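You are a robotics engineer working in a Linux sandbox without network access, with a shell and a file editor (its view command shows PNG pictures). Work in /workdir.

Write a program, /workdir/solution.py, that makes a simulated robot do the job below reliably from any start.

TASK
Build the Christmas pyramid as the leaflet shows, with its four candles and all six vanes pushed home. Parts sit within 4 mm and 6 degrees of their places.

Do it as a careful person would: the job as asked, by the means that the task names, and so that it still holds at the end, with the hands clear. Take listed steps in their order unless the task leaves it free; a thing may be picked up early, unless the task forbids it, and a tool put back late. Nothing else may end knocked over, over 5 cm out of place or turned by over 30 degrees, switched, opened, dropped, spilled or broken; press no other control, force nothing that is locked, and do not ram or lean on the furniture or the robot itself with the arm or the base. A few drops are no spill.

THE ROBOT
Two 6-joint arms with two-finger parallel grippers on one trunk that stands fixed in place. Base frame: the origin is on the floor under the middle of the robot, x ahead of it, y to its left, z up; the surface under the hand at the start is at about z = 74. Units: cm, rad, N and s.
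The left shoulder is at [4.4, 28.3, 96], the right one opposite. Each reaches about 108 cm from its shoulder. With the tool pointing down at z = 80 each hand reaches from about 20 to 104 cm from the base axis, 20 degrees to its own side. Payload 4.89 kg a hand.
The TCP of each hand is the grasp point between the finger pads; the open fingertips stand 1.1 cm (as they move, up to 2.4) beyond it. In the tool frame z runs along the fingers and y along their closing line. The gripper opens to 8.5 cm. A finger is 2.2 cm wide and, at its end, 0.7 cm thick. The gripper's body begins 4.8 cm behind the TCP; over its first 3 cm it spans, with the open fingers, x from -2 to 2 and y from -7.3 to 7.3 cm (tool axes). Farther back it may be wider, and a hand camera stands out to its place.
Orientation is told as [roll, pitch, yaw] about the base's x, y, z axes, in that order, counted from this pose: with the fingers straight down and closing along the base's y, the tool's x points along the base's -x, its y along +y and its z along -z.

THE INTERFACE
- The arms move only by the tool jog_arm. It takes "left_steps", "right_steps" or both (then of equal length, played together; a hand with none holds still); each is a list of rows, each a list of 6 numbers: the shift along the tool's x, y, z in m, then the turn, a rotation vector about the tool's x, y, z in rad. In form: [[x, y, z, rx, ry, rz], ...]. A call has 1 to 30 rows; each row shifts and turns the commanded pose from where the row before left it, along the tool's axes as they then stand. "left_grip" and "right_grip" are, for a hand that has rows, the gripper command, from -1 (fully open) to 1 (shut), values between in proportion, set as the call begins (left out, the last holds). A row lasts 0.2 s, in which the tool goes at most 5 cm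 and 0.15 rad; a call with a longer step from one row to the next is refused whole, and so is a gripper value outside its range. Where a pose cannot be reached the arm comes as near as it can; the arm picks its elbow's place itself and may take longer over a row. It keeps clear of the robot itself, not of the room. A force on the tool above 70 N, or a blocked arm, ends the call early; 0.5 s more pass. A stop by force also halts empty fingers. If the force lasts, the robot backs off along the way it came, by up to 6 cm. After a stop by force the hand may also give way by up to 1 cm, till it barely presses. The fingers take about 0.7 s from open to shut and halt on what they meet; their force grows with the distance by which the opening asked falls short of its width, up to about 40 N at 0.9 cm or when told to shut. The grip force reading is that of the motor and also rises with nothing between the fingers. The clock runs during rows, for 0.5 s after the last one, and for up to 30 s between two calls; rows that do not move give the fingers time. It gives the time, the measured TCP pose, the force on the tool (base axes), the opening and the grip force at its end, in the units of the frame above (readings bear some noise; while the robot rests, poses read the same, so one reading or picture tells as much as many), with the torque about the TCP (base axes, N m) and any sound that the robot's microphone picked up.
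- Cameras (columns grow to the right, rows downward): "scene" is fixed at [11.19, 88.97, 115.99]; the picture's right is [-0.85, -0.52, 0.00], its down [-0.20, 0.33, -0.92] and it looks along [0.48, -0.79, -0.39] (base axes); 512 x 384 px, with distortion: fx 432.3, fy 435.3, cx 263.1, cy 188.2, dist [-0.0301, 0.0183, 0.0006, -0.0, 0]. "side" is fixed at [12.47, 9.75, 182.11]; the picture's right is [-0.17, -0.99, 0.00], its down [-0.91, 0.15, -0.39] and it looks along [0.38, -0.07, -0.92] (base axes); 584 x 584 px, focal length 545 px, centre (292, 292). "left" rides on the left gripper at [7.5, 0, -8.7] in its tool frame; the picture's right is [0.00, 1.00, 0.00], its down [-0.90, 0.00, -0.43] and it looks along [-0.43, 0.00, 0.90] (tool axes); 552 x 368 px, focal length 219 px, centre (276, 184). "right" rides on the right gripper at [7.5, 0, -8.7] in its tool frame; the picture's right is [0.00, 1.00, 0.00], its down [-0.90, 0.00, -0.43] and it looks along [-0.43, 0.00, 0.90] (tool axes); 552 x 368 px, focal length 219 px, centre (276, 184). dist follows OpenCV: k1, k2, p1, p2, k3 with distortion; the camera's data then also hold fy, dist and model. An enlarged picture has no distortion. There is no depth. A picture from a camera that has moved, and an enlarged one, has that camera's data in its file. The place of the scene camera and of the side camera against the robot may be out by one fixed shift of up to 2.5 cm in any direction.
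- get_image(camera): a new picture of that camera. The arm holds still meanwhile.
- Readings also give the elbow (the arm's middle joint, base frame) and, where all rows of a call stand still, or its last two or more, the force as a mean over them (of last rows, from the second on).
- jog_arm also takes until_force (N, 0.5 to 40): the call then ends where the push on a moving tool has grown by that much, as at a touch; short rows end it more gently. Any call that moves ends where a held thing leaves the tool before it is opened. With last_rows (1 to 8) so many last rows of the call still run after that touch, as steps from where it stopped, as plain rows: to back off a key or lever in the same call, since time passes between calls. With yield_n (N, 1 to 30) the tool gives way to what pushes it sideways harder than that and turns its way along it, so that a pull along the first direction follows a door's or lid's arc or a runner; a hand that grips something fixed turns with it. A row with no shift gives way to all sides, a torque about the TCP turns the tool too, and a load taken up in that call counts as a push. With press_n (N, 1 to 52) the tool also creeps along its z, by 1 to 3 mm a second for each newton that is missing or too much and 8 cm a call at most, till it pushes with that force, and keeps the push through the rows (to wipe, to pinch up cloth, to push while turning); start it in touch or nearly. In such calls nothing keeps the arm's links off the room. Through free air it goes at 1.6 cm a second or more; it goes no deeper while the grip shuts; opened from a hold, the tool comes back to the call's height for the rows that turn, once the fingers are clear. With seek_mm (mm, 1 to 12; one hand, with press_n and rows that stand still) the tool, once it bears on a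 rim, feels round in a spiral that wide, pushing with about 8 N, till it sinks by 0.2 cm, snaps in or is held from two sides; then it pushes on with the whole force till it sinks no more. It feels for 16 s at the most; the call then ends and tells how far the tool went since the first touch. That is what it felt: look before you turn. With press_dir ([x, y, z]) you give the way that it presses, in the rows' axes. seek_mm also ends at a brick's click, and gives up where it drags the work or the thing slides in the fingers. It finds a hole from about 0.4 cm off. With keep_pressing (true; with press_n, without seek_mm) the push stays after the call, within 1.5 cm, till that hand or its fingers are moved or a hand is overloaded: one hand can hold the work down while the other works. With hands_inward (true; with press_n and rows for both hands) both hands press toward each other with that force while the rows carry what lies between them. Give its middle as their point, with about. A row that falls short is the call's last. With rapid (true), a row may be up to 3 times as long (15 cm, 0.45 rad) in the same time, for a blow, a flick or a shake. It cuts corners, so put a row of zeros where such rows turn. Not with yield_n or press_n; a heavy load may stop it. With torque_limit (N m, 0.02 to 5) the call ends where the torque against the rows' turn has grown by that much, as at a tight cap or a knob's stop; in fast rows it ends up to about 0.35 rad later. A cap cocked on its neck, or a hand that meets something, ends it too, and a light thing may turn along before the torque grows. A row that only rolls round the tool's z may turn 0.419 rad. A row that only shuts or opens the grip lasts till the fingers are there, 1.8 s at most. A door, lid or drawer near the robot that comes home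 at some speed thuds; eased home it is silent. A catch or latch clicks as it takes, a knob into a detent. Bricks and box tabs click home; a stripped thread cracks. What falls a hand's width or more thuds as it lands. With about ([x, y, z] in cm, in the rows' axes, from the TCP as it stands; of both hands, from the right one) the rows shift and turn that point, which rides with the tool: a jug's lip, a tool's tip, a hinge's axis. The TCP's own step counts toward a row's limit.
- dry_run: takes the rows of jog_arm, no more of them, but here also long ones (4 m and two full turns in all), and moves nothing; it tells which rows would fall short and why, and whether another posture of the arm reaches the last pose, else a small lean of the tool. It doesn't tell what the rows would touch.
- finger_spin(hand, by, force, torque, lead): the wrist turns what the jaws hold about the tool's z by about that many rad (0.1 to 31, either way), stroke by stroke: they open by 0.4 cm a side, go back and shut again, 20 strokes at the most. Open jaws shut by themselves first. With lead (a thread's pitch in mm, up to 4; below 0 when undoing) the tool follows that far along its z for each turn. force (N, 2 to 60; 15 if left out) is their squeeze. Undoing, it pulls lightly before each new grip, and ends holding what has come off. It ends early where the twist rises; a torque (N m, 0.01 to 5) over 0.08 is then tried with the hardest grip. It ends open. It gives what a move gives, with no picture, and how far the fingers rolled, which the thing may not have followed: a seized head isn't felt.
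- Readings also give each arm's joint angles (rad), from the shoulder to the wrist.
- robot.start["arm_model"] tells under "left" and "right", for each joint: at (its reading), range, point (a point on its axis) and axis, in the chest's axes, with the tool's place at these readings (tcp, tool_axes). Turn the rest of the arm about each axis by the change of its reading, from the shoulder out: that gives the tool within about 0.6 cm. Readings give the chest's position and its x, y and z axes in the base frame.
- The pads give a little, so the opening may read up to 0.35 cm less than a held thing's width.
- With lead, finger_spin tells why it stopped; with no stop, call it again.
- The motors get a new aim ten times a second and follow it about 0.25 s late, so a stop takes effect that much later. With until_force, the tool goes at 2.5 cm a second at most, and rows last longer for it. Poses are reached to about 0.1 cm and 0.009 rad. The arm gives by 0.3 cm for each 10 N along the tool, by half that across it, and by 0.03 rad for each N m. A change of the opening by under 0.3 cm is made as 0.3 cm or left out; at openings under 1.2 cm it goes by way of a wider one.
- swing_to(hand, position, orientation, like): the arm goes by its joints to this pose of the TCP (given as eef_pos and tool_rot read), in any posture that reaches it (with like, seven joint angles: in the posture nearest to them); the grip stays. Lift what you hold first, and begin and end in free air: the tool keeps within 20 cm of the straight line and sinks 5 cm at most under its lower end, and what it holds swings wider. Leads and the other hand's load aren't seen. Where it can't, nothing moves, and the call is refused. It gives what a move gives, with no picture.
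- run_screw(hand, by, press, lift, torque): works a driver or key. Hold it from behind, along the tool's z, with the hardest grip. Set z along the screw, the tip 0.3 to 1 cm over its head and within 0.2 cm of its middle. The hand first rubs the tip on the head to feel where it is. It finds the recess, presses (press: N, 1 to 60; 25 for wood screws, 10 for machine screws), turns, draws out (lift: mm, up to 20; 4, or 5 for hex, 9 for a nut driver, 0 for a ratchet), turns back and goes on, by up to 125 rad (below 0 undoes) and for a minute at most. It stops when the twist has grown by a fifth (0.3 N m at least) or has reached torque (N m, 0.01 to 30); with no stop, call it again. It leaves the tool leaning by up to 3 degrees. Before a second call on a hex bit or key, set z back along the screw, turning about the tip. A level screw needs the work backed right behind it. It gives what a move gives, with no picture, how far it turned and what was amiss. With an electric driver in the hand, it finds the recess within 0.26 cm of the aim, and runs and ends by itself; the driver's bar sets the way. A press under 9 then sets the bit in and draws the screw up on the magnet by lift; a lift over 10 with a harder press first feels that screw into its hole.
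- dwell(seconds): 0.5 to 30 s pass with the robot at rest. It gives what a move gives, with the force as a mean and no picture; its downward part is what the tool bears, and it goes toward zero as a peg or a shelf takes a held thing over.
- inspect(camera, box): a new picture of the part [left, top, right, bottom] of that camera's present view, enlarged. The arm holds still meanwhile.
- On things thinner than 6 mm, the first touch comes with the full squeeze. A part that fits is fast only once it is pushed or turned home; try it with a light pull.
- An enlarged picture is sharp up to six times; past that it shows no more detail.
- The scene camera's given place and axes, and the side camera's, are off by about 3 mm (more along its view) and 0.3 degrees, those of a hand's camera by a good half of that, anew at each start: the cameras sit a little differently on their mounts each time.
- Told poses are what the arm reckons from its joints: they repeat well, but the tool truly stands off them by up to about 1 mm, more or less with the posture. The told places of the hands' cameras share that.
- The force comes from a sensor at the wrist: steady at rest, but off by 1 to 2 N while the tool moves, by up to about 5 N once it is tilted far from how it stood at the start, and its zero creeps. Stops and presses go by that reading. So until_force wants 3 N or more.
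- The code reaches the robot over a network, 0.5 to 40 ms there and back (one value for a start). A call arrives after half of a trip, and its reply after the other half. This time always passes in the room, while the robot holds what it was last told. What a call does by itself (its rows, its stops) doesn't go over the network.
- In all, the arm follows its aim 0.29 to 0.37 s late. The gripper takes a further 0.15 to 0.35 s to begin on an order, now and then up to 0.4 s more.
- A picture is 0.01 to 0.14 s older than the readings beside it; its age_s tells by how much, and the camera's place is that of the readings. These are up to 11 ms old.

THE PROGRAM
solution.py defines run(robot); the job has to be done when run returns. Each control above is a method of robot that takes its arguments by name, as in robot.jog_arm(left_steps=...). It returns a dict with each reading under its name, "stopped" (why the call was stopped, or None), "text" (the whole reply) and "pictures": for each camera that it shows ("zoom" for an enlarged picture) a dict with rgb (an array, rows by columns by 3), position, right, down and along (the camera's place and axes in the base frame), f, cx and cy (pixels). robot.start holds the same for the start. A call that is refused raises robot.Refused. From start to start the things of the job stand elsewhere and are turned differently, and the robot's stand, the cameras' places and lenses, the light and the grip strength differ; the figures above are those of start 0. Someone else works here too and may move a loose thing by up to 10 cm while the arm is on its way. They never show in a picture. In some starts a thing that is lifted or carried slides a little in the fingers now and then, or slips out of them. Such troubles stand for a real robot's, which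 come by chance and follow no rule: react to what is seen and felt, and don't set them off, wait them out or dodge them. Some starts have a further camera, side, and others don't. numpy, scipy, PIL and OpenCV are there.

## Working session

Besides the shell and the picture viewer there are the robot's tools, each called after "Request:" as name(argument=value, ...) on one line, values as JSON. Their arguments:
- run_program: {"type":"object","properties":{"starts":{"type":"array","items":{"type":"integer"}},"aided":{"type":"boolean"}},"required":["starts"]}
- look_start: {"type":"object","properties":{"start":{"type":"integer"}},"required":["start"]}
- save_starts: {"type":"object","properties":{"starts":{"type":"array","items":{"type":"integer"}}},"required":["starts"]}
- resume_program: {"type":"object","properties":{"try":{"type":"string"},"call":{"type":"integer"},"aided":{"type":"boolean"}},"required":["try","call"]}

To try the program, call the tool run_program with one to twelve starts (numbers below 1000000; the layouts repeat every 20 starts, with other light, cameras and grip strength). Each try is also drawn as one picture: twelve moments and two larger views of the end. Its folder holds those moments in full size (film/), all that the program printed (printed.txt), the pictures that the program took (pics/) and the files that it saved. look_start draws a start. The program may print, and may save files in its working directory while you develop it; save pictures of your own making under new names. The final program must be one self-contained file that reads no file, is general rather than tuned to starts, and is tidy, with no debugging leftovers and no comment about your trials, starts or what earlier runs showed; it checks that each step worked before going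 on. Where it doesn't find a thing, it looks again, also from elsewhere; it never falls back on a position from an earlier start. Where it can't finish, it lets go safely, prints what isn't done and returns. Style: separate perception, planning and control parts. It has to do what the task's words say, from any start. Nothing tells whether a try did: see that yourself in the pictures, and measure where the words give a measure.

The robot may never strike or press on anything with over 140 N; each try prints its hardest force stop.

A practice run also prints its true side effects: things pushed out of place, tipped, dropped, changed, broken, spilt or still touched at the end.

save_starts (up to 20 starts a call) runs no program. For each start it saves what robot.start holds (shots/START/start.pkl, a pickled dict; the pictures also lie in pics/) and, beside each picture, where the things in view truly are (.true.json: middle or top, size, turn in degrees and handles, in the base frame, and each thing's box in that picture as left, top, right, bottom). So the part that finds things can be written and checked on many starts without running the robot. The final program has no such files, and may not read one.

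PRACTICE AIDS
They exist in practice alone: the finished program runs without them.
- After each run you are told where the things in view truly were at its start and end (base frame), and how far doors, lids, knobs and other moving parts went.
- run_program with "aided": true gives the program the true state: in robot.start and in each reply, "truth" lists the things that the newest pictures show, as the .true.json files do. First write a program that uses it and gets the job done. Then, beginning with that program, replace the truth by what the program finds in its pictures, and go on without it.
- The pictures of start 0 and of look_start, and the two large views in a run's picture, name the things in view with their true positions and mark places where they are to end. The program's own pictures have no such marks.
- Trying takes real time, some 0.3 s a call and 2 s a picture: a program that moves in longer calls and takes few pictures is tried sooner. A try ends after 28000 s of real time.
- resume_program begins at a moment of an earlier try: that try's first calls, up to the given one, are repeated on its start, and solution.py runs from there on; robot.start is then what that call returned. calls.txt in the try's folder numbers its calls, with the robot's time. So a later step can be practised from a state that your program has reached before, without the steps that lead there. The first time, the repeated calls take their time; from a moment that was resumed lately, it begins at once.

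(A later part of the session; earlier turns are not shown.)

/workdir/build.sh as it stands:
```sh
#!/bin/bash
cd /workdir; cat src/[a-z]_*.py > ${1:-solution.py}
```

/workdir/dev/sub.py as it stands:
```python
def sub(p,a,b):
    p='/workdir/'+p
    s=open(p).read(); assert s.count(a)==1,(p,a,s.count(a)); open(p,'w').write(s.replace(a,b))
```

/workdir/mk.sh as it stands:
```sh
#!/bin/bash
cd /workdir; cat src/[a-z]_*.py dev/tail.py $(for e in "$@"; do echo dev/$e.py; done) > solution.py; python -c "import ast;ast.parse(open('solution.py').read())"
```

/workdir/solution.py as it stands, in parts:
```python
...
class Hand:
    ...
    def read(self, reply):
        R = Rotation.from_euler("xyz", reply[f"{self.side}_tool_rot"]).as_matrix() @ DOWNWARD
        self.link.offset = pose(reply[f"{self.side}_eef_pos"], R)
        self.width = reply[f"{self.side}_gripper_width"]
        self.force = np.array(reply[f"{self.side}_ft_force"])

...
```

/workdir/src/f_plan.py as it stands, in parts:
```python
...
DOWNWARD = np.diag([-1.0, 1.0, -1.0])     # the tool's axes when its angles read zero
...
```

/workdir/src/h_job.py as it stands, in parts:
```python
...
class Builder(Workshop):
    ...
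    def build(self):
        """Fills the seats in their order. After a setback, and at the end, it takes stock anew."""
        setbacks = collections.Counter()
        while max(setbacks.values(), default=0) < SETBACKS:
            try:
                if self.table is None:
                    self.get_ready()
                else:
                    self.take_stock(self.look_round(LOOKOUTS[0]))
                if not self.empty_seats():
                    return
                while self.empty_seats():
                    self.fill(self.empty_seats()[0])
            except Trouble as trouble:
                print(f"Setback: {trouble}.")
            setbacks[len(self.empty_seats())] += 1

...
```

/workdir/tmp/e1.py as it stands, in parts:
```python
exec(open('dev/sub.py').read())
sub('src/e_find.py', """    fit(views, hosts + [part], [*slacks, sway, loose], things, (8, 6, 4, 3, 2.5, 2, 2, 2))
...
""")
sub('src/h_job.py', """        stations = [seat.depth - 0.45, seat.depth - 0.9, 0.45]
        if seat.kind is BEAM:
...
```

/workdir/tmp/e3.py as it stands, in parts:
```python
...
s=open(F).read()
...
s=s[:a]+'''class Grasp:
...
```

```bash
cd /workdir && cat > dev/exp.py <<'E'
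@guarded
def run(robot):
    def tell(tag, q=None):
        r = robot.get_image(camera='right')
        t = [x for x in r['truth'] if 'hub' in x['name']]
        print(tag, [(x['centre'], x.get('tilt')) for x in t], q and (q['right_eef_pos'], q['right_ft_force'], q['right_gripper_width'], q['stopped']))
    R = Rotation.from_euler('xyz', robot.start['right_tool_rot']).as_matrix() @ DOWNWARD
    down = (-Z @ R)
    tell('over', robot.start)
    for k in range(3):
        tell('down', robot.jog_arm(right_steps=[[*(down * .004), 0, 0, 0]] * 2 + [[0] * 6] * 2))
    for k in range(9):
        q = robot.jog_arm(right_steps=[[*(down * .001), 0, 0, 0]] + [[0] * 6] * 3); tell('down', q)
        if q['right_ft_force'][2] - robot.start['right_ft_force'][2] > 6: break
    tell('open', robot.jog_arm(right_steps=[[0] * 6], right_grip=-0.9))
    for k in range(3):
        tell('wait', robot.dwell(seconds=1))
    for k in range(4):
        tell('back', robot.jog_arm(right_steps=[[0, 0, -.005, 0, 0, 0]] * 3))
    tell('wait', robot.dwell(seconds=5))
E
./mk.sh exp
```

```text
(no output)
```

Request:
resume_program(try="048_start373", call=426, aided=true)

```text
start 373: the program ran to its end; ended at 821 s after 37 calls; force stops 0; side effects: none; picture: runs/049_start373/film.png
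truly, at the start (base frame, cm): pyramid base middle [68.9, 6.5, 75.7], turned -174.0 degrees; pyramid turntable middle [71.7, 43.3, 83.0], turned 176.0 degrees; turned pillar middle [73.4, 32.7, 81.3], turned 176.0 degrees; turned pillar middle [73.0, 26.2, 81.3], turned 176.0 degrees; thin candle middle [61.3, 45.5, 78.3], turned 176.0 degrees; thin candle middle [60.9, 39.3, 78.3], turned 176.0 degrees; thin candle middle [60.4, 33.2, 78.3], turned 176.0 degrees; thin candle middle [60.0, 27.0, 78.3], turned 176.0 degrees; cross beam middle [51.6, 32.3, 74.6], turned -82.0 degrees; rotor hub middle [51.3, -30.6, 76.7], turned -96.0 degrees; rotor vane middle [59.5, -14.0, 78.0], turned 90.0 degrees; rotor vane middle [66.7, -14.0, 78.0], turned 90.0 degrees; rotor vane middle [73.9, -14.0, 78.0], turned 90.0 degrees; rotor vane middle [59.5, -26.0, 78.0], turned -90.0 degrees; rotor vane middle [66.7, -26.0, 78.0], turned -90.0 degrees; rotor vane middle [73.9, -26.0, 78.0], turned -90.0 degrees
truly, at the end (base frame, cm): pyramid base middle [69.0, 6.4, 75.7], turned -174.0 degrees; pyramid turntable middle [69.0, 6.4, 84.2], turned 144.0 degrees; turned pillar middle [76.4, 7.2, 82.5], turned 149.0 degrees; turned pillar middle [61.5, 5.6, 82.5], turned 105.0 degrees; thin candle middle [74.2, 13.8, 79.5], turned 70.0 degrees; thin candle middle [75.7, 0.3, 79.5], turned -113.0 degrees; thin candle middle [62.3, 12.5, 79.5], turned 62.0 degrees; thin candle middle [63.8, -1.0, 79.5], turned 134.0 degrees; cross beam middle [69.0, 6.4, 88.1], turned 6.0 degrees; rotor hub middle [62.2, -44.9, 76.7], turned -9.0 degrees; rotor vane middle [59.5, -14.0, 78.0], turned 90.0 degrees; rotor vane middle [66.7, -14.0, 78.0], turned 90.0 degrees; rotor vane middle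 [73.9, -14.0, 78.0], turned 90.0 degrees; rotor vane middle [59.8, -26.0, 78.1], turned -87.0 degrees; rotor vane middle [66.7, -26.0, 78.0], turned -90.0 degrees; rotor vane middle [73.9, -26.0, 78.0], turned -90.0 degrees
over [([62.1, -43.7, 79.8], 22)] ([61.96, -44.7, 78.86], [-1.1, -3.3, 2.1], 6.97, None)
down [([62.1, -43.7, 79.0], 22)] ([61.97, -44.69, 78.09], [-1.0, -3.0, 1.5], 6.97, None)
down [([62.1, -43.7, 78.3], 22)] ([61.96, -44.69, 77.34], [-0.5, -3.2, 1.9], 6.97, None)
down [([62.1, -43.7, 77.5], 22)] ([61.96, -44.69, 76.55], [-0.8, -3.2, 1.7], 6.97, None)
down [([62.1, -43.7, 77.4], 22)] ([61.96, -44.69, 76.45], [-0.4, -2.8, 1.6], 6.97, None)
down [([62.1, -43.7, 77.3], 22)] ([61.96, -44.67, 76.34], [-0.8, -3.2, 1.6], 6.97, None)
down [([62.1, -43.7, 77.2], 22)] ([61.95, -44.68, 76.23], [-0.5, -3.1, 1.7], 6.97, None)
down [([62.1, -43.7, 77.1], 22)] ([61.96, -44.68, 76.17], [-0.7, -2.5, 4.1], 6.97, None)
down [([62.1, -43.7, 77.1], 22)] ([61.96, -44.68, 76.16], [-0.5, -2.6, 5.7], 6.97, None)
down [([62.1, -43.7, 77.1], 22)] ([61.97, -44.69, 76.14], [-0.7, -2.0, 9.6], 6.97, None)
open [([62.0, -45.0, 76.8], 4)] ([61.97, -44.7, 76.14], [-0.4, -3.0, 2.3], 8.12, None)
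wait [([62.2, -44.9, 76.7], 0)] ([61.97, -44.7, 76.14], [-0.9, -2.8, 2.4], 8.12, None)
wait [([62.2, -44.9, 76.7], 0)] ([61.97, -44.7, 76.15], [-0.9, -3.1, 2.3], 8.12, None)
wait [([62.2, -44.9, 76.7], 0)] ([61.97, -44.7, 76.15], [-0.7, -3.0, 2.1], 8.12, None)
back [([62.2, -44.9, 76.7], 0)] ([61.69, -45.97, 76.65], [-0.6, -2.3, 1.7], 8.12, None)
back [([62.2, -44.9, 76.7], 0)] ([61.42, -47.29, 77.45], [-1.0, -2.4, 1.5], 8.12, None)
back [([62.2, -44.9, 76.7], 0)] ([61.12, -48.56, 78.18], [-0.2, -2.5, 1.1], 8.12, None)
back [([62.2, -44.9, 76.7], 0)] ([60.92, -49.88, 78.95], [-0.5, -2.6, 1.4], 8.12, None)
wait [([62.2, -44.9, 76.7], 0)] ([60.92, -49.87, 78.95], [-0.2, -2.7, 1.6], 8.12, None)
```

```bash
cd /workdir && python - <<'E'
exec(open('dev/sub.py').read())
sub('src/h_job.py','''            except Trouble as trouble:
                print(f"Setback: {trouble}.")''','''            except (Trouble, ValueError) as trouble:    # the latter from a fit that has nothing to go on
                print(f"Setback: {trouble}.")''')
E
./build.sh && awk 'length>120' solution.py | wc -l && python -c "
import importlib.util as u; s=u.spec_from_file_location('s','solution.py'); m=u.module_from_spec(s); s.loader.exec_module(m); print('ok')" && (python -m pyflakes solution.py 2>&1 | head); grep -n "open(\|pickle\|truth\|DEV\|log(" solution.py | grep -v np.log; md5sum solution.py; cp solution.py bak/final_050.py
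cat > dev/judge.py <<'E'
"""Checks pasted 'truly, at the end' lines (stdin) against the drawing."""
import sys,re,numpy as np
for line in sys.stdin:
    it=[(n.strip(),np.array(eval(p)),float(t)) for n,p,t in re.findall(r'([a-z ]+) middle (\[[^\]]*\]), turned (-?[\d.]+)',line)]
    if not it: continue
    g=lambda k:[(p,t) for n,p,t in it if k in n]
    c,a=g('base')[0]; a=np.radians(a); R=np.array([[np.cos(a),np.sin(a)],[-np.sin(a),np.cos(a)]])
    loc=lambda p:np.r_[np.abs(R@(p-c)[:2]),p[2]]
    e=[np.linalg.norm(loc(p)-w) for k,w in (('turntable',(0,0,84.2)),('pillar',(7.5,0,82.5)),('candle',(6,6.8,79.5)),('beam',(0,0,88.1)),('hub',(0,0,92.9))) for p,_ in g(k)]
    h=g('hub')[0][0]; v=[(np.hypot(*(p-h)[:2]),p[2]) for p,_ in g('vane')]
    print(len(it),'worst',round(max(e),2),'vane r',np.round([min(x[0] for x in v),max(x[0] for x in v)],2),'z',min(x[1] for x in v),max(x[1] for x in v))
E
```

```text
0
ok
python3.13: No module named pyflakes
757:# Each paint's log(R/G), log(G/B) and log brightness against the table's, then their spreads.
459dca72cf7ef3d9a0a6e5d739f8cde9  solution.py
```

Request:
run_program(starts=[520,541,562,583,604,625,646,667,688,709])

```text
start 520: the program ran to its end; ended at 1064 s after 602 calls; force stops 0; side effects: none; picture: runs/050_start520/film.png
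truly, at the start (base frame, cm): pyramid base middle [47.8, -2.6, 75.7], turned -86.0 degrees; pyramid turntable middle [66.8, 38.4, 82.2], turned 115.0 degrees; turned pillar middle [60.8, 22.9, 81.3], turned -179.0 degrees; turned pillar middle [61.0, 16.4, 81.3], turned -179.0 degrees; thin candle middle [47.5, 34.6, 78.3], turned -179.0 degrees; thin candle middle [47.7, 28.4, 78.3], turned -179.0 degrees; thin candle middle [47.8, 22.2, 78.3], turned -179.0 degrees; thin candle middle [48.0, 16.0, 78.3], turned -179.0 degrees; cross beam middle [43.1, 47.1, 74.6], turned 3.0 degrees; rotor hub middle [37.4, -30.7, 77.5], turned 148.0 degrees; rotor vane middle [44.9, -26.4, 78.0], turned 104.0 degrees; rotor vane middle [51.9, -24.6, 78.0], turned 104.0 degrees; rotor vane middle [58.9, -22.9, 78.0], turned 104.0 degrees; rotor vane middle [47.8, -38.0, 78.0], turned -76.0 degrees; rotor vane middle [54.8, -36.3, 78.0], turned -76.0 degrees; rotor vane middle [61.8, -34.6, 78.0], turned -76.0 degrees
truly, at the end (base frame, cm): pyramid base middle [47.9, -2.6, 75.7], turned -86.0 degrees; pyramid turntable middle [47.9, -2.6, 84.2], turned 75.0 degrees; turned pillar middle [47.4, 4.9, 82.5], turned 130.0 degrees; turned pillar middle [48.5, -10.1, 82.5], turned -69.0 degrees; thin candle middle [40.7, 2.9, 79.5], turned -176.0 degrees; thin candle middle [54.3, 3.8, 79.5], turned 141.0 degrees; thin candle middle [41.6, -9.1, 79.5], turned -138.0 degrees; thin candle middle [55.1, -8.2, 79.5], turned -90.0 degrees; cross beam middle [48.0, -2.6, 88.1], turned -86.0 degrees; rotor hub middle [47.9, -2.6, 92.9], turned -173.0 degrees; rotor vane middle [45.2, -8.6, 93.7], turned -114.0 degrees; rotor vane middle [50.3, 3.5, 93.7], turned 69.0 degrees; rotor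 vane middle [43.9, 2.6, 93.6], turned 127.0 degrees; rotor vane middle [41.4, -3.5, 93.6], turned -172.0 degrees; rotor vane middle [51.7, -8.0, 93.8], turned -55.0 degrees; rotor vane middle [54.4, -1.8, 93.8], turned 7.0 degrees
The pyramid is built.

start 541: the program ran to its end; ended at 1123 s after 638 calls; force stops 0; side effects: none; picture: runs/050_start541/film.png
truly, at the start (base frame, cm): pyramid base middle [55.1, -1.3, 75.7], turned -81.0 degrees; pyramid turntable middle [35.8, 24.8, 82.4], turned -12.0 degrees; turned pillar middle [59.4, 24.0, 81.3], turned -180.0 degrees; turned pillar middle [59.5, 17.5, 81.3], turned -180.0 degrees; thin candle middle [46.4, 35.9, 78.3], turned -180.0 degrees; thin candle middle [46.4, 29.7, 78.3], turned -180.0 degrees; thin candle middle [46.4, 23.5, 78.3], turned -180.0 degrees; thin candle middle [46.5, 17.3, 78.3], turned -180.0 degrees; cross beam middle [50.6, 45.3, 74.6], turned 175.0 degrees; rotor hub middle [38.1, -44.0, 76.7], turned 37.0 degrees; rotor vane middle [53.1, -23.3, 78.0], turned 92.0 degrees; rotor vane middle [60.3, -23.1, 78.0], turned 92.0 degrees; rotor vane middle [67.5, -22.9, 78.0], turned 92.0 degrees; rotor vane middle [53.5, -35.3, 78.0], turned -88.0 degrees; rotor vane middle [60.7, -35.1, 78.0], turned -88.0 degrees; rotor vane middle [67.9, -34.8, 78.0], turned -88.0 degrees
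truly, at the end (base frame, cm): pyramid base middle [55.1, -1.3, 75.7], turned -81.0 degrees; pyramid turntable middle [55.1, -1.3, 84.2], turned -49.0 degrees; turned pillar middle [54.0, 6.1, 82.5], turned 131.0 degrees; turned pillar middle [56.2, -8.7, 82.5], turned 175.0 degrees; thin candle middle [47.5, 3.6, 79.5], turned -175.0 degrees; thin candle middle [61.0, 5.6, 79.5], turned 141.0 degrees; thin candle middle [49.3, -8.3, 79.5], turned -135.0 degrees; thin candle middle [62.8, -6.2, 79.5], turned 38.0 degrees; cross beam middle [55.2, -1.3, 88.1], turned 99.0 degrees; rotor hub middle [55.1, -1.3, 92.9], turned 110.0 degrees; rotor vane middle [57.3, -7.6, 93.7], turned -71.0 degrees; rotor vane middle [52.8, 4.8, 93.7], turned 111.0 degrees; rotor vane middle [61.6, -2.4, 93.7], turned -10.0 degrees; rotor vane middle [48.6, -0.2, 93.7], turned 171.0 degrees; rotor vane middle [50.9, -6.4, 93.7], turned -130.0 degrees; rotor vane middle [59.3, 3.7, 93.7], turned 50.0 degrees
Setback: the hub is not where it was.
Setback: the hub needs another grip.
The pyramid is built.

start 562: the program ran to its end; ended at 1034 s after 611 calls; force stops 0; side effects: none; picture: runs/050_start562/film.png
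truly, at the start (base frame, cm): pyramid base middle [44.8, -7.1, 75.7], turned -78.0 degrees; pyramid turntable middle [51.5, 41.0, 82.4], turned 174.0 degrees; turned pillar middle [53.5, 18.5, 81.3], turned 180.0 degrees; turned pillar middle [53.5, 12.0, 81.3], turned 180.0 degrees; thin candle middle [40.5, 30.5, 78.3], turned -180.0 degrees; thin candle middle [40.5, 24.3, 78.3], turned -180.0 degrees; thin candle middle [40.5, 18.1, 78.3], turned -180.0 degrees; thin candle middle [40.5, 11.9, 78.3], turned -180.0 degrees; cross beam middle [32.0, 23.6, 74.6], turned -108.0 degrees; rotor hub middle [35.1, -39.6, 77.5], turned -175.0 degrees; rotor vane middle [41.7, -33.0, 78.0], turned 95.0 degrees; rotor vane middle [48.9, -32.3, 78.0], turned 95.0 degrees; rotor vane middle [56.0, -31.7, 78.0], turned 95.0 degrees; rotor vane middle [42.8, -44.9, 78.0], turned -85.0 degrees; rotor vane middle [50.0, -44.3, 78.0], turned -85.0 degrees; rotor vane middle [57.2, -43.6, 78.0], turned -85.0 degrees
truly, at the end (base frame, cm): pyramid base middle [44.8, -7.1, 75.7], turned -78.0 degrees; pyramid turntable middle [44.9, -7.1, 84.2], turned 132.0 degrees; turned pillar middle [46.4, -14.4, 82.5], turned 147.0 degrees; turned pillar middle [43.3, 0.3, 82.5], turned 180.0 degrees; thin candle middle [52.7, -11.5, 79.5], turned 11.0 degrees; thin candle middle [39.5, -14.4, 79.5], turned -128.0 degrees; thin candle middle [50.3, 0.2, 79.5], turned 175.0 degrees; thin candle middle [37.0, -2.6, 79.5], turned -129.0 degrees; cross beam middle [44.8, -7.1, 88.1], turned 102.0 degrees; rotor hub middle [44.8, -7.1, 92.9], turned -127.0 degrees; rotor vane middle [42.4, -1.0, 93.8], turned 112.0 degrees; rotor vane middle [47.4, -13.2, 93.6], turned -67.0 degrees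; rotor vane middle [51.4, -8.0, 93.7], turned -8.0 degrees; rotor vane middle [41.0, -12.5, 93.6], turned -125.0 degrees; rotor vane middle [38.3, -6.3, 93.7], turned 172.0 degrees; rotor vane middle [48.8, -1.9, 93.8], turned 53.0 degrees
The pyramid is built.

start 583: the program ran to its end; ended at 1098 s after 652 calls; force stops 0; side effects: none; picture: runs/050_start583/film.png
truly, at the start (base frame, cm): pyramid base middle [41.7, 4.8, 75.7], turned -85.0 degrees; pyramid turntable middle [27.6, 51.4, 82.4], turned 54.0 degrees; turned pillar middle [48.5, 28.5, 81.3], turned 180.0 degrees; turned pillar middle [48.5, 22.0, 81.3], turned 180.0 degrees; thin candle middle [35.5, 40.5, 78.3], turned 180.0 degrees; thin candle middle [35.5, 34.3, 78.3], turned 180.0 degrees; thin candle middle [35.5, 28.1, 78.3], turned 180.0 degrees; thin candle middle [35.5, 21.9, 78.3], turned 180.0 degrees; cross beam middle [25.2, 31.5, 74.6], turned -73.0 degrees; rotor hub middle [33.3, -22.8, 77.5], turned 176.0 degrees; rotor vane middle [40.9, -17.3, 78.0], turned 86.0 degrees; rotor vane middle [48.1, -17.7, 78.0], turned 86.0 degrees; rotor vane middle [55.3, -18.2, 78.0], turned 86.0 degrees; rotor vane middle [40.1, -29.2, 78.0], turned -94.0 degrees; rotor vane middle [47.3, -29.7, 78.0], turned -94.0 degrees; rotor vane middle [54.5, -30.2, 78.0], turned -94.0 degrees
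truly, at the end (base frame, cm): pyramid base middle [41.8, 4.8, 75.7], turned -86.0 degrees; pyramid turntable middle [41.8, 4.8, 84.2], turned -35.0 degrees; turned pillar middle [42.4, -2.7, 82.5], turned 125.0 degrees; turned pillar middle [41.2, 12.3, 82.5], turned 166.0 degrees; thin candle middle [49.1, -0.6, 79.5], turned 143.0 degrees; thin candle middle [35.5, -1.7, 79.5], turned 143.0 degrees; thin candle middle [48.1, 11.3, 79.5], turned 150.0 degrees; thin candle middle [34.6, 10.3, 79.5], turned -131.0 degrees; cross beam middle [41.8, 4.8, 88.1], turned -86.0 degrees; rotor hub middle [41.8, 4.8, 92.9], turned -156.0 degrees; rotor vane middle [41.3, -1.7, 93.7], turned -94.0 degrees; rotor vane middle [47.1, 1.0, 93.7], turned -36.0 degrees; rotor vane middle [47.8, 7.5, 93.6], turned 24.0 degrees; rotor vane middle [36.6, 8.9, 93.7], turned 142.0 degrees; rotor vane middle [42.6, 11.4, 93.7], turned 82.0 degrees; rotor vane middle [35.8, 2.2, 93.7], turned -156.0 degrees
Setback: the candle is not home.
The pyramid is built.

start 604: the program ran to its end; ended at 1206 s after 640 calls; force stops 0; side effects: none; picture: runs/050_start604/film.png
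truly, at the start (base frame, cm): pyramid base middle [44.1, 6.0, 75.7], turned 90.0 degrees; pyramid turntable middle [55.0, 49.1, 82.3], turned -110.0 degrees; turned pillar middle [55.0, 30.3, 81.3], turned -179.0 degrees; turned pillar middle [55.2, 23.8, 81.3], turned -179.0 degrees; thin candle middle [41.7, 42.0, 78.3], turned -179.0 degrees; thin candle middle [41.9, 35.8, 78.3], turned -179.0 degrees; thin candle middle [42.0, 29.6, 78.3], turned -179.0 degrees; thin candle middle [42.2, 23.4, 78.3], turned -179.0 degrees; cross beam middle [23.3, 39.9, 74.6], turned 101.0 degrees; rotor hub middle [25.3, -11.1, 76.7], turned 78.0 degrees; rotor vane middle [36.0, -22.9, 78.0], turned 100.0 degrees; rotor vane middle [43.1, -21.6, 78.0], turned 100.0 degrees; rotor vane middle [50.2, -20.3, 78.0], turned 100.0 degrees; rotor vane middle [38.2, -34.6, 78.0], turned -80.0 degrees; rotor vane middle [45.3, -33.4, 78.0], turned -80.0 degrees; rotor vane middle [52.3, -32.1, 78.0], turned -80.0 degrees
truly, at the end (base frame, cm): pyramid base middle [44.1, 6.0, 75.7], turned 90.0 degrees; pyramid turntable middle [44.1, 6.0, 84.2], turned -170.0 degrees; turned pillar middle [44.1, 13.5, 82.5], turned 120.0 degrees; turned pillar middle [44.2, -1.5, 82.5], turned -165.0 degrees; thin candle middle [37.3, 11.9, 79.5], turned 161.0 degrees; thin candle middle [50.9, 12.0, 79.5], turned 128.0 degrees; thin candle middle [37.4, -0.1, 79.5], turned 148.0 degrees; thin candle middle [51.0, 0.0, 79.5], turned -100.0 degrees; cross beam middle [44.1, 6.0, 88.1], turned 90.0 degrees; rotor hub middle [44.1, 6.0, 92.9], turned 142.0 degrees; rotor vane middle [50.2, 8.4, 93.7], turned 21.0 degrees; rotor vane middle [45.0, 12.5, 93.7], turned 82.0 degrees; rotor vane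 middle [43.1, -0.5, 93.7], turned -98.0 degrees; rotor vane middle [38.0, 3.6, 93.7], turned -159.0 degrees; rotor vane middle [39.0, 10.1, 93.7], turned 141.0 degrees; rotor vane middle [49.2, 1.8, 93.7], turned -40.0 degrees
Setback: the hub is not where it was.
The pyramid is built.

start 625: the program ran to its end; ended at 1098 s after 622 calls; force stops 0; side effects: none; picture: runs/050_start625/film.png
truly, at the start (base frame, cm): pyramid base middle [41.5, 1.1, 75.7], turned -91.0 degrees; pyramid turntable middle [61.2, 40.5, 82.1], turned 98.0 degrees; turned pillar middle [51.5, 28.4, 81.3], turned 175.0 degrees; turned pillar middle [50.9, 21.9, 81.3], turned 175.0 degrees; thin candle middle [39.5, 41.4, 78.3], turned 175.0 degrees; thin candle middle [39.0, 35.3, 78.3], turned 175.0 degrees; thin candle middle [38.5, 29.1, 78.3], turned 175.0 degrees; thin candle middle [38.0, 22.9, 78.3], turned 175.0 degrees; cross beam middle [26.8, 27.7, 74.6], turned 68.0 degrees; rotor hub middle [35.6, -28.6, 77.5], turned -169.0 degrees; rotor vane middle [41.6, -21.4, 78.0], turned 101.0 degrees; rotor vane middle [48.7, -20.0, 78.0], turned 101.0 degrees; rotor vane middle [55.7, -18.7, 78.0], turned 101.0 degrees; rotor vane middle [43.8, -33.1, 78.0], turned -79.0 degrees; rotor vane middle [50.9, -31.8, 78.0], turned -79.0 degrees; rotor vane middle [57.9, -30.5, 78.0], turned -79.0 degrees
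truly, at the end (base frame, cm): pyramid base middle [41.5, 1.0, 75.7], turned -91.0 degrees; pyramid turntable middle [41.5, 1.0, 84.2], turned 53.0 degrees; turned pillar middle [41.5, -6.4, 82.5], turned -122.0 degrees; turned pillar middle [41.6, 8.5, 82.5], turned 163.0 degrees; thin candle middle [48.3, -5.1, 79.5], turned 123.0 degrees; thin candle middle [34.7, -4.9, 79.5], turned 153.0 degrees; thin candle middle [48.4, 6.9, 79.5], turned 136.0 degrees; thin candle middle [34.8, 7.1, 79.5], turned -150.0 degrees; cross beam middle [41.5, 1.0, 88.1], turned 89.0 degrees; rotor hub middle [41.5, 1.0, 92.9], turned -128.0 degrees; rotor vane middle [39.3, 7.3, 93.6], turned 109.0 degrees; rotor vane middle [44.0, -5.1, 93.8], turned -68.0 degrees; rotor vane middle [48.0, 0.0, 93.7], turned -9.0 degrees; rotor vane middle [35.0, 2.2, 93.7], turned 170.0 degrees; rotor vane middle [45.6, 6.2, 93.7], turned 52.0 degrees; rotor vane middle [37.4, -4.1, 93.7], turned -129.0 degrees
The pyramid is built.

start 646: the program ran to its end; ended at 1031 s after 592 calls; force stops 0; side effects: none; picture: runs/050_start646/film.png
truly, at the start (base frame, cm): pyramid base middle [42.2, 3.7, 75.7], turned 93.0 degrees; pyramid turntable middle [63.8, 39.9, 82.1], turned 179.0 degrees; turned pillar middle [52.6, 28.7, 81.3], turned 164.0 degrees; turned pillar middle [50.8, 22.4, 81.3], turned 164.0 degrees; thin candle middle [43.4, 43.8, 78.3], turned 164.0 degrees; thin candle middle [41.7, 37.8, 78.3], turned 164.0 degrees; thin candle middle [40.0, 31.9, 78.3], turned 164.0 degrees; thin candle middle [38.3, 25.9, 78.3], turned 164.0 degrees; cross beam middle [26.8, 29.1, 74.6], turned 73.0 degrees; rotor hub middle [32.2, -29.4, 77.5], turned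 -168.0 degrees; rotor vane middle [38.1, -22.0, 78.0], turned 102.0 degrees; rotor vane middle [45.1, -20.6, 78.0], turned 102.0 degrees; rotor vane middle [52.2, -19.2, 78.0], turned 102.0 degrees; rotor vane middle [40.4, -33.8, 78.0], turned -78.0 degrees; rotor vane middle [47.5, -32.4, 78.0], turned -78.0 degrees; rotor vane middle [54.6, -30.9, 78.0], turned -78.0 degrees
truly, at the end (base frame, cm): pyramid base middle [42.2, 3.7, 75.7], turned 93.0 degrees; pyramid turntable middle [42.2, 3.7, 84.2], turned 150.0 degrees; turned pillar middle [42.6, -3.8, 82.5], turned 110.0 degrees; turned pillar middle [41.8, 11.2, 82.5], turned 70.0 degrees; thin candle middle [49.3, -2.0, 79.5], turned -34.0 degrees; thin candle middle [35.7, -2.6, 79.5], turned 154.0 degrees; thin candle middle [48.7, 10.1, 79.5], turned 117.0 degrees; thin candle middle [35.1, 9.4, 79.5], turned 150.0 degrees; cross beam middle [42.2, 3.7, 88.1], turned 93.0 degrees; rotor hub middle [42.2, 3.8, 92.9], turned -127.0 degrees; rotor vane middle [39.7, 9.9, 93.7], turned 112.0 degrees; rotor vane middle [44.7, -2.3, 93.7], turned -68.0 degrees; rotor vane middle [48.7, 3.0, 93.7], turned -7.0 degrees; rotor vane middle [35.7, 4.7, 93.7], turned 172.0 degrees; rotor vane middle [46.2, 9.0, 93.7], turned 54.0 degrees; rotor vane middle [38.2, -1.5, 93.7], turned -127.0 degrees
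The pyramid is built.

start 667: the program ran to its end; ended at 1037 s after 582 calls; force stops 0; side effects: none; picture: runs/050_start667/film.png
truly, at the start (base frame, cm): pyramid base middle [49.2, 2.1, 75.7], turned 87.0 degrees; pyramid turntable middle [67.3, 42.7, 82.1], turned 118.0 degrees; turned pillar middle [59.7, 30.7, 81.3], turned -178.0 degrees; turned pillar middle [60.0, 24.2, 81.3], turned -178.0 degrees; thin candle middle [46.2, 42.1, 78.3], turned -178.0 degrees; thin candle middle [46.5, 35.9, 78.3], turned -178.0 degrees; thin candle middle [46.7, 29.7, 78.3], turned -178.0 degrees; thin candle middle [47.0, 23.5, 78.3], turned -178.0 degrees; cross beam middle [40.1, 48.7, 74.6], turned -90.0 degrees; rotor hub middle [39.3, -24.3, 77.5], turned 169.0 degrees; rotor vane middle [47.4, -22.4, 78.0], turned 93.0 degrees; rotor vane middle [54.5, -21.9, 78.0], turned 93.0 degrees; rotor vane middle [61.7, -21.5, 78.0], turned 93.0 degrees; rotor vane middle [48.0, -34.3, 78.0], turned -87.0 degrees; rotor vane middle [55.2, -33.9, 78.0], turned -87.0 degrees; rotor vane middle [62.4, -33.5, 78.0], turned -87.0 degrees
truly, at the end (base frame, cm): pyramid base middle [49.2, 2.2, 75.7], turned 86.0 degrees; pyramid turntable middle [49.2, 2.2, 84.2], turned 67.0 degrees; turned pillar middle [49.7, 9.7, 82.5], turned 117.0 degrees; turned pillar middle [48.7, -5.3, 82.5], turned -71.0 degrees; thin candle middle [42.8, 8.6, 79.5], turned 154.0 degrees; thin candle middle [56.4, 7.7, 79.5], turned 117.0 degrees; thin candle middle [42.0, -3.4, 79.5], turned -168.0 degrees; thin candle middle [55.6, -4.2, 79.5], turned 27.0 degrees; cross beam middle [49.2, 2.2, 88.1], turned 86.0 degrees; rotor hub middle [49.2, 2.2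, 92.9], turned -166.0 degrees; rotor vane middle [50.8, 8.6, 93.7], turned 77.0 degrees; rotor vane middle [44.5, 6.9, 93.6], turned 134.0 degrees; rotor vane middle [47.3, -4.1, 93.7], turned -107.0 degrees; rotor vane middle [53.6, -2.7, 93.8], turned -48.0 degrees; rotor vane middle [42.8, 0.5, 93.6], turned -166.0 degrees; rotor vane middle [55.5, 3.8, 93.8], turned 14.0 degrees
The pyramid is built.

start 688: the program ran to its end; ended at 1102 s after 626 calls; force stops 0; side effects: none; picture: runs/050_start688/film.png
truly, at the start (base frame, cm): pyramid base middle [38.1, -6.2, 75.7], turned -89.0 degrees; pyramid turntable middle [60.7, 40.0, 82.1], turned 158.0 degrees; turned pillar middle [55.0, 19.3, 81.3], turned 170.0 degrees; turned pillar middle [53.8, 12.9, 81.3], turned 170.0 degrees; thin candle middle [44.3, 33.5, 78.3], turned 170.0 degrees; thin candle middle [43.2, 27.4, 78.3], turned 170.0 degrees; thin candle middle [42.1, 21.3, 78.3], turned 170.0 degrees; thin candle middle [41.0, 15.2, 78.3], turned 170.0 degrees; cross beam middle [28.6, 22.2, 74.6], turned -108.0 degrees; rotor hub middle [30.0, -27.8, 77.5], turned -99.0 degrees; rotor vane middle [39.3, -28.8, 78.0], turned 68.0 degrees; rotor vane middle [46.0, -31.5, 78.0], turned 67.0 degrees; rotor vane middle [52.6, -34.3, 78.0], turned 67.0 degrees; rotor vane middle [34.7, -39.9, 78.0], turned -113.0 degrees; rotor vane middle [41.4, -42.6, 78.0], turned -113.0 degrees; rotor vane middle [48.0, -45.4, 78.0], turned -113.0 degrees
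truly, at the end (base frame, cm): pyramid base middle [38.1, -6.2, 75.7], turned -89.0 degrees; pyramid turntable middle [38.1, -6.2, 84.2], turned 97.0 degrees; turned pillar middle [38.0, 1.2, 82.5], turned -127.0 degrees; turned pillar middle [38.2, -13.7, 82.5], turned 169.0 degrees; thin candle middle [31.2, -0.4, 79.5], turned 156.0 degrees; thin candle middle [44.8, -0.1, 79.5], turned 122.0 degrees; thin candle middle [31.4, -12.4, 79.5], turned 150.0 degrees; thin candle middle [45.0, -12.1, 79.5], turned 33.0 degrees; cross beam middle [38.1, -6.2, 88.1], turned 91.0 degrees; rotor hub middle [38.1, -6.2, 92.9], turned -93.0 degrees; rotor vane middle [43.9, -3.2, 93.8], turned 28.0 degrees; rotor vane middle [37.6, -12.8, 93.7], turned -95.0 degrees; rotor vane middle [43.6, -9.8, 93.8], turned -33.0 degrees; rotor vane middle [38.3, 0.3, 93.7], turned 88.0 degrees; rotor vane middle [32.5, -2.7, 93.6], turned 147.0 degrees; rotor vane middle [32.2, -9.2, 93.6], turned -153.0 degrees
Setback: the pillar slipped out of the fingers.
The pyramid is built.

start 709: the program ran to its end; ended at 1028 s after 603 calls; force stops 0; side effects: none; picture: runs/050_start709/film.png
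truly, at the start (base frame, cm): pyramid base middle [48.2, 5.0, 75.7], turned -2.0 degrees; pyramid turntable middle [64.0, 33.0, 82.4], turned -172.0 degrees; turned pillar middle [47.3, 29.8, 81.3], turned -177.0 degrees; turned pillar middle [47.7, 23.3, 81.3], turned -177.0 degrees; thin candle middle [33.7, 41.1, 78.3], turned -177.0 degrees; thin candle middle [34.0, 34.9, 78.3], turned -177.0 degrees; thin candle middle [34.4, 28.7, 78.3], turned -177.0 degrees; thin candle middle [34.7, 22.5, 78.3], turned -177.0 degrees; cross beam middle [26.2, 32.8, 74.6], turned -99.0 degrees; rotor hub middle [25.6, 10.2, 76.7], turned 122.0 degrees; rotor vane middle [41.1, -21.6, 78.0], turned 105.0 degrees; rotor vane middle [48.0, -19.7, 78.0], turned 105.0 degrees; rotor vane middle [55.0, -17.8, 78.0], turned 105.0 degrees; rotor vane middle [44.2, -33.1, 78.0], turned -75.0 degrees; rotor vane middle [51.2, -31.3, 78.0], turned -75.0 degrees; rotor vane middle [58.1, -29.4, 78.0], turned -75.0 degrees
truly, at the end (base frame, cm): pyramid base middle [48.2, 5.0, 75.7], turned -2.0 degrees; pyramid turntable middle [48.2, 5.0, 84.2], turned 157.0 degrees; turned pillar middle [55.7, 4.7, 82.5], turned 157.0 degrees; turned pillar middle [40.7, 5.3, 82.5], turned -171.0 degrees; thin candle middle [54.5, 11.6, 79.5], turned -159.0 degrees; thin candle middle [54.0, -2.0, 79.5], turned 146.0 degrees; thin candle middle [42.5, 12.0, 79.5], turned 88.0 degrees; thin candle middle [42.0, -1.6, 79.5], turned 155.0 degrees; cross beam middle [48.2, 5.0, 88.1], turned 178.0 degrees; rotor hub middle [48.2, 5.0, 92.9], turned 120.0 degrees; rotor vane middle [41.7, 5.0, 93.7], turned 180.0 degrees; rotor vane middle [54.8, 5.0, 93.7], turned 1.0 degrees; rotor vane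 middle [51.6, 10.7, 93.7], turned 59.0 degrees; rotor vane middle [44.9, 10.7, 93.7], turned 121.0 degrees; rotor vane middle [44.9, -0.7, 93.7], turned -121.0 degrees; rotor vane middle [51.6, -0.7, 93.7], turned -59.0 degrees
The pyramid is built.
```

View /workdir/runs/050_start541/film.png

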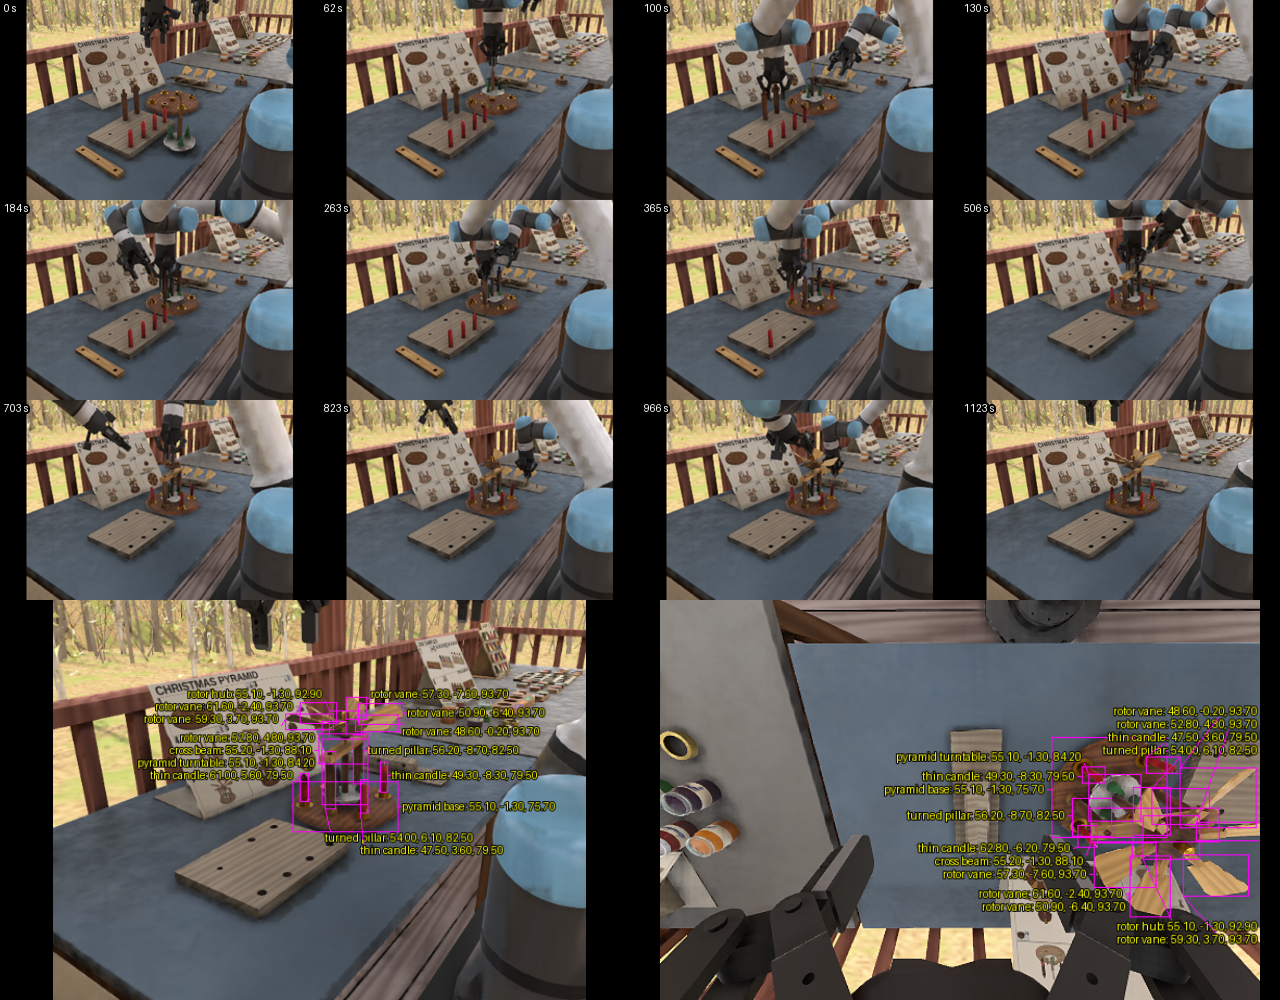

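```bash
cd /workdir && md5sum solution.py bak/final_050.py && ls runs/050_start541 runs/050_start541/film
```

```text
459dca72cf7ef3d9a0a6e5d739f8cde9  solution.py
459dca72cf7ef3d9a0a6e5d739f8cde9  bak/final_050.py
runs/050_start541:
calls.txt
film
film.png
pics
printed.txt
solution.py

runs/050_start541/film:
00_0s.png
01_62s.png
02_100s.png
03_130s.png
04_184s.png
05_263s.png
06_365s.png
07_506s.png
08_703s.png
09_823s.png
10_966s.png
11_1123s.png
```

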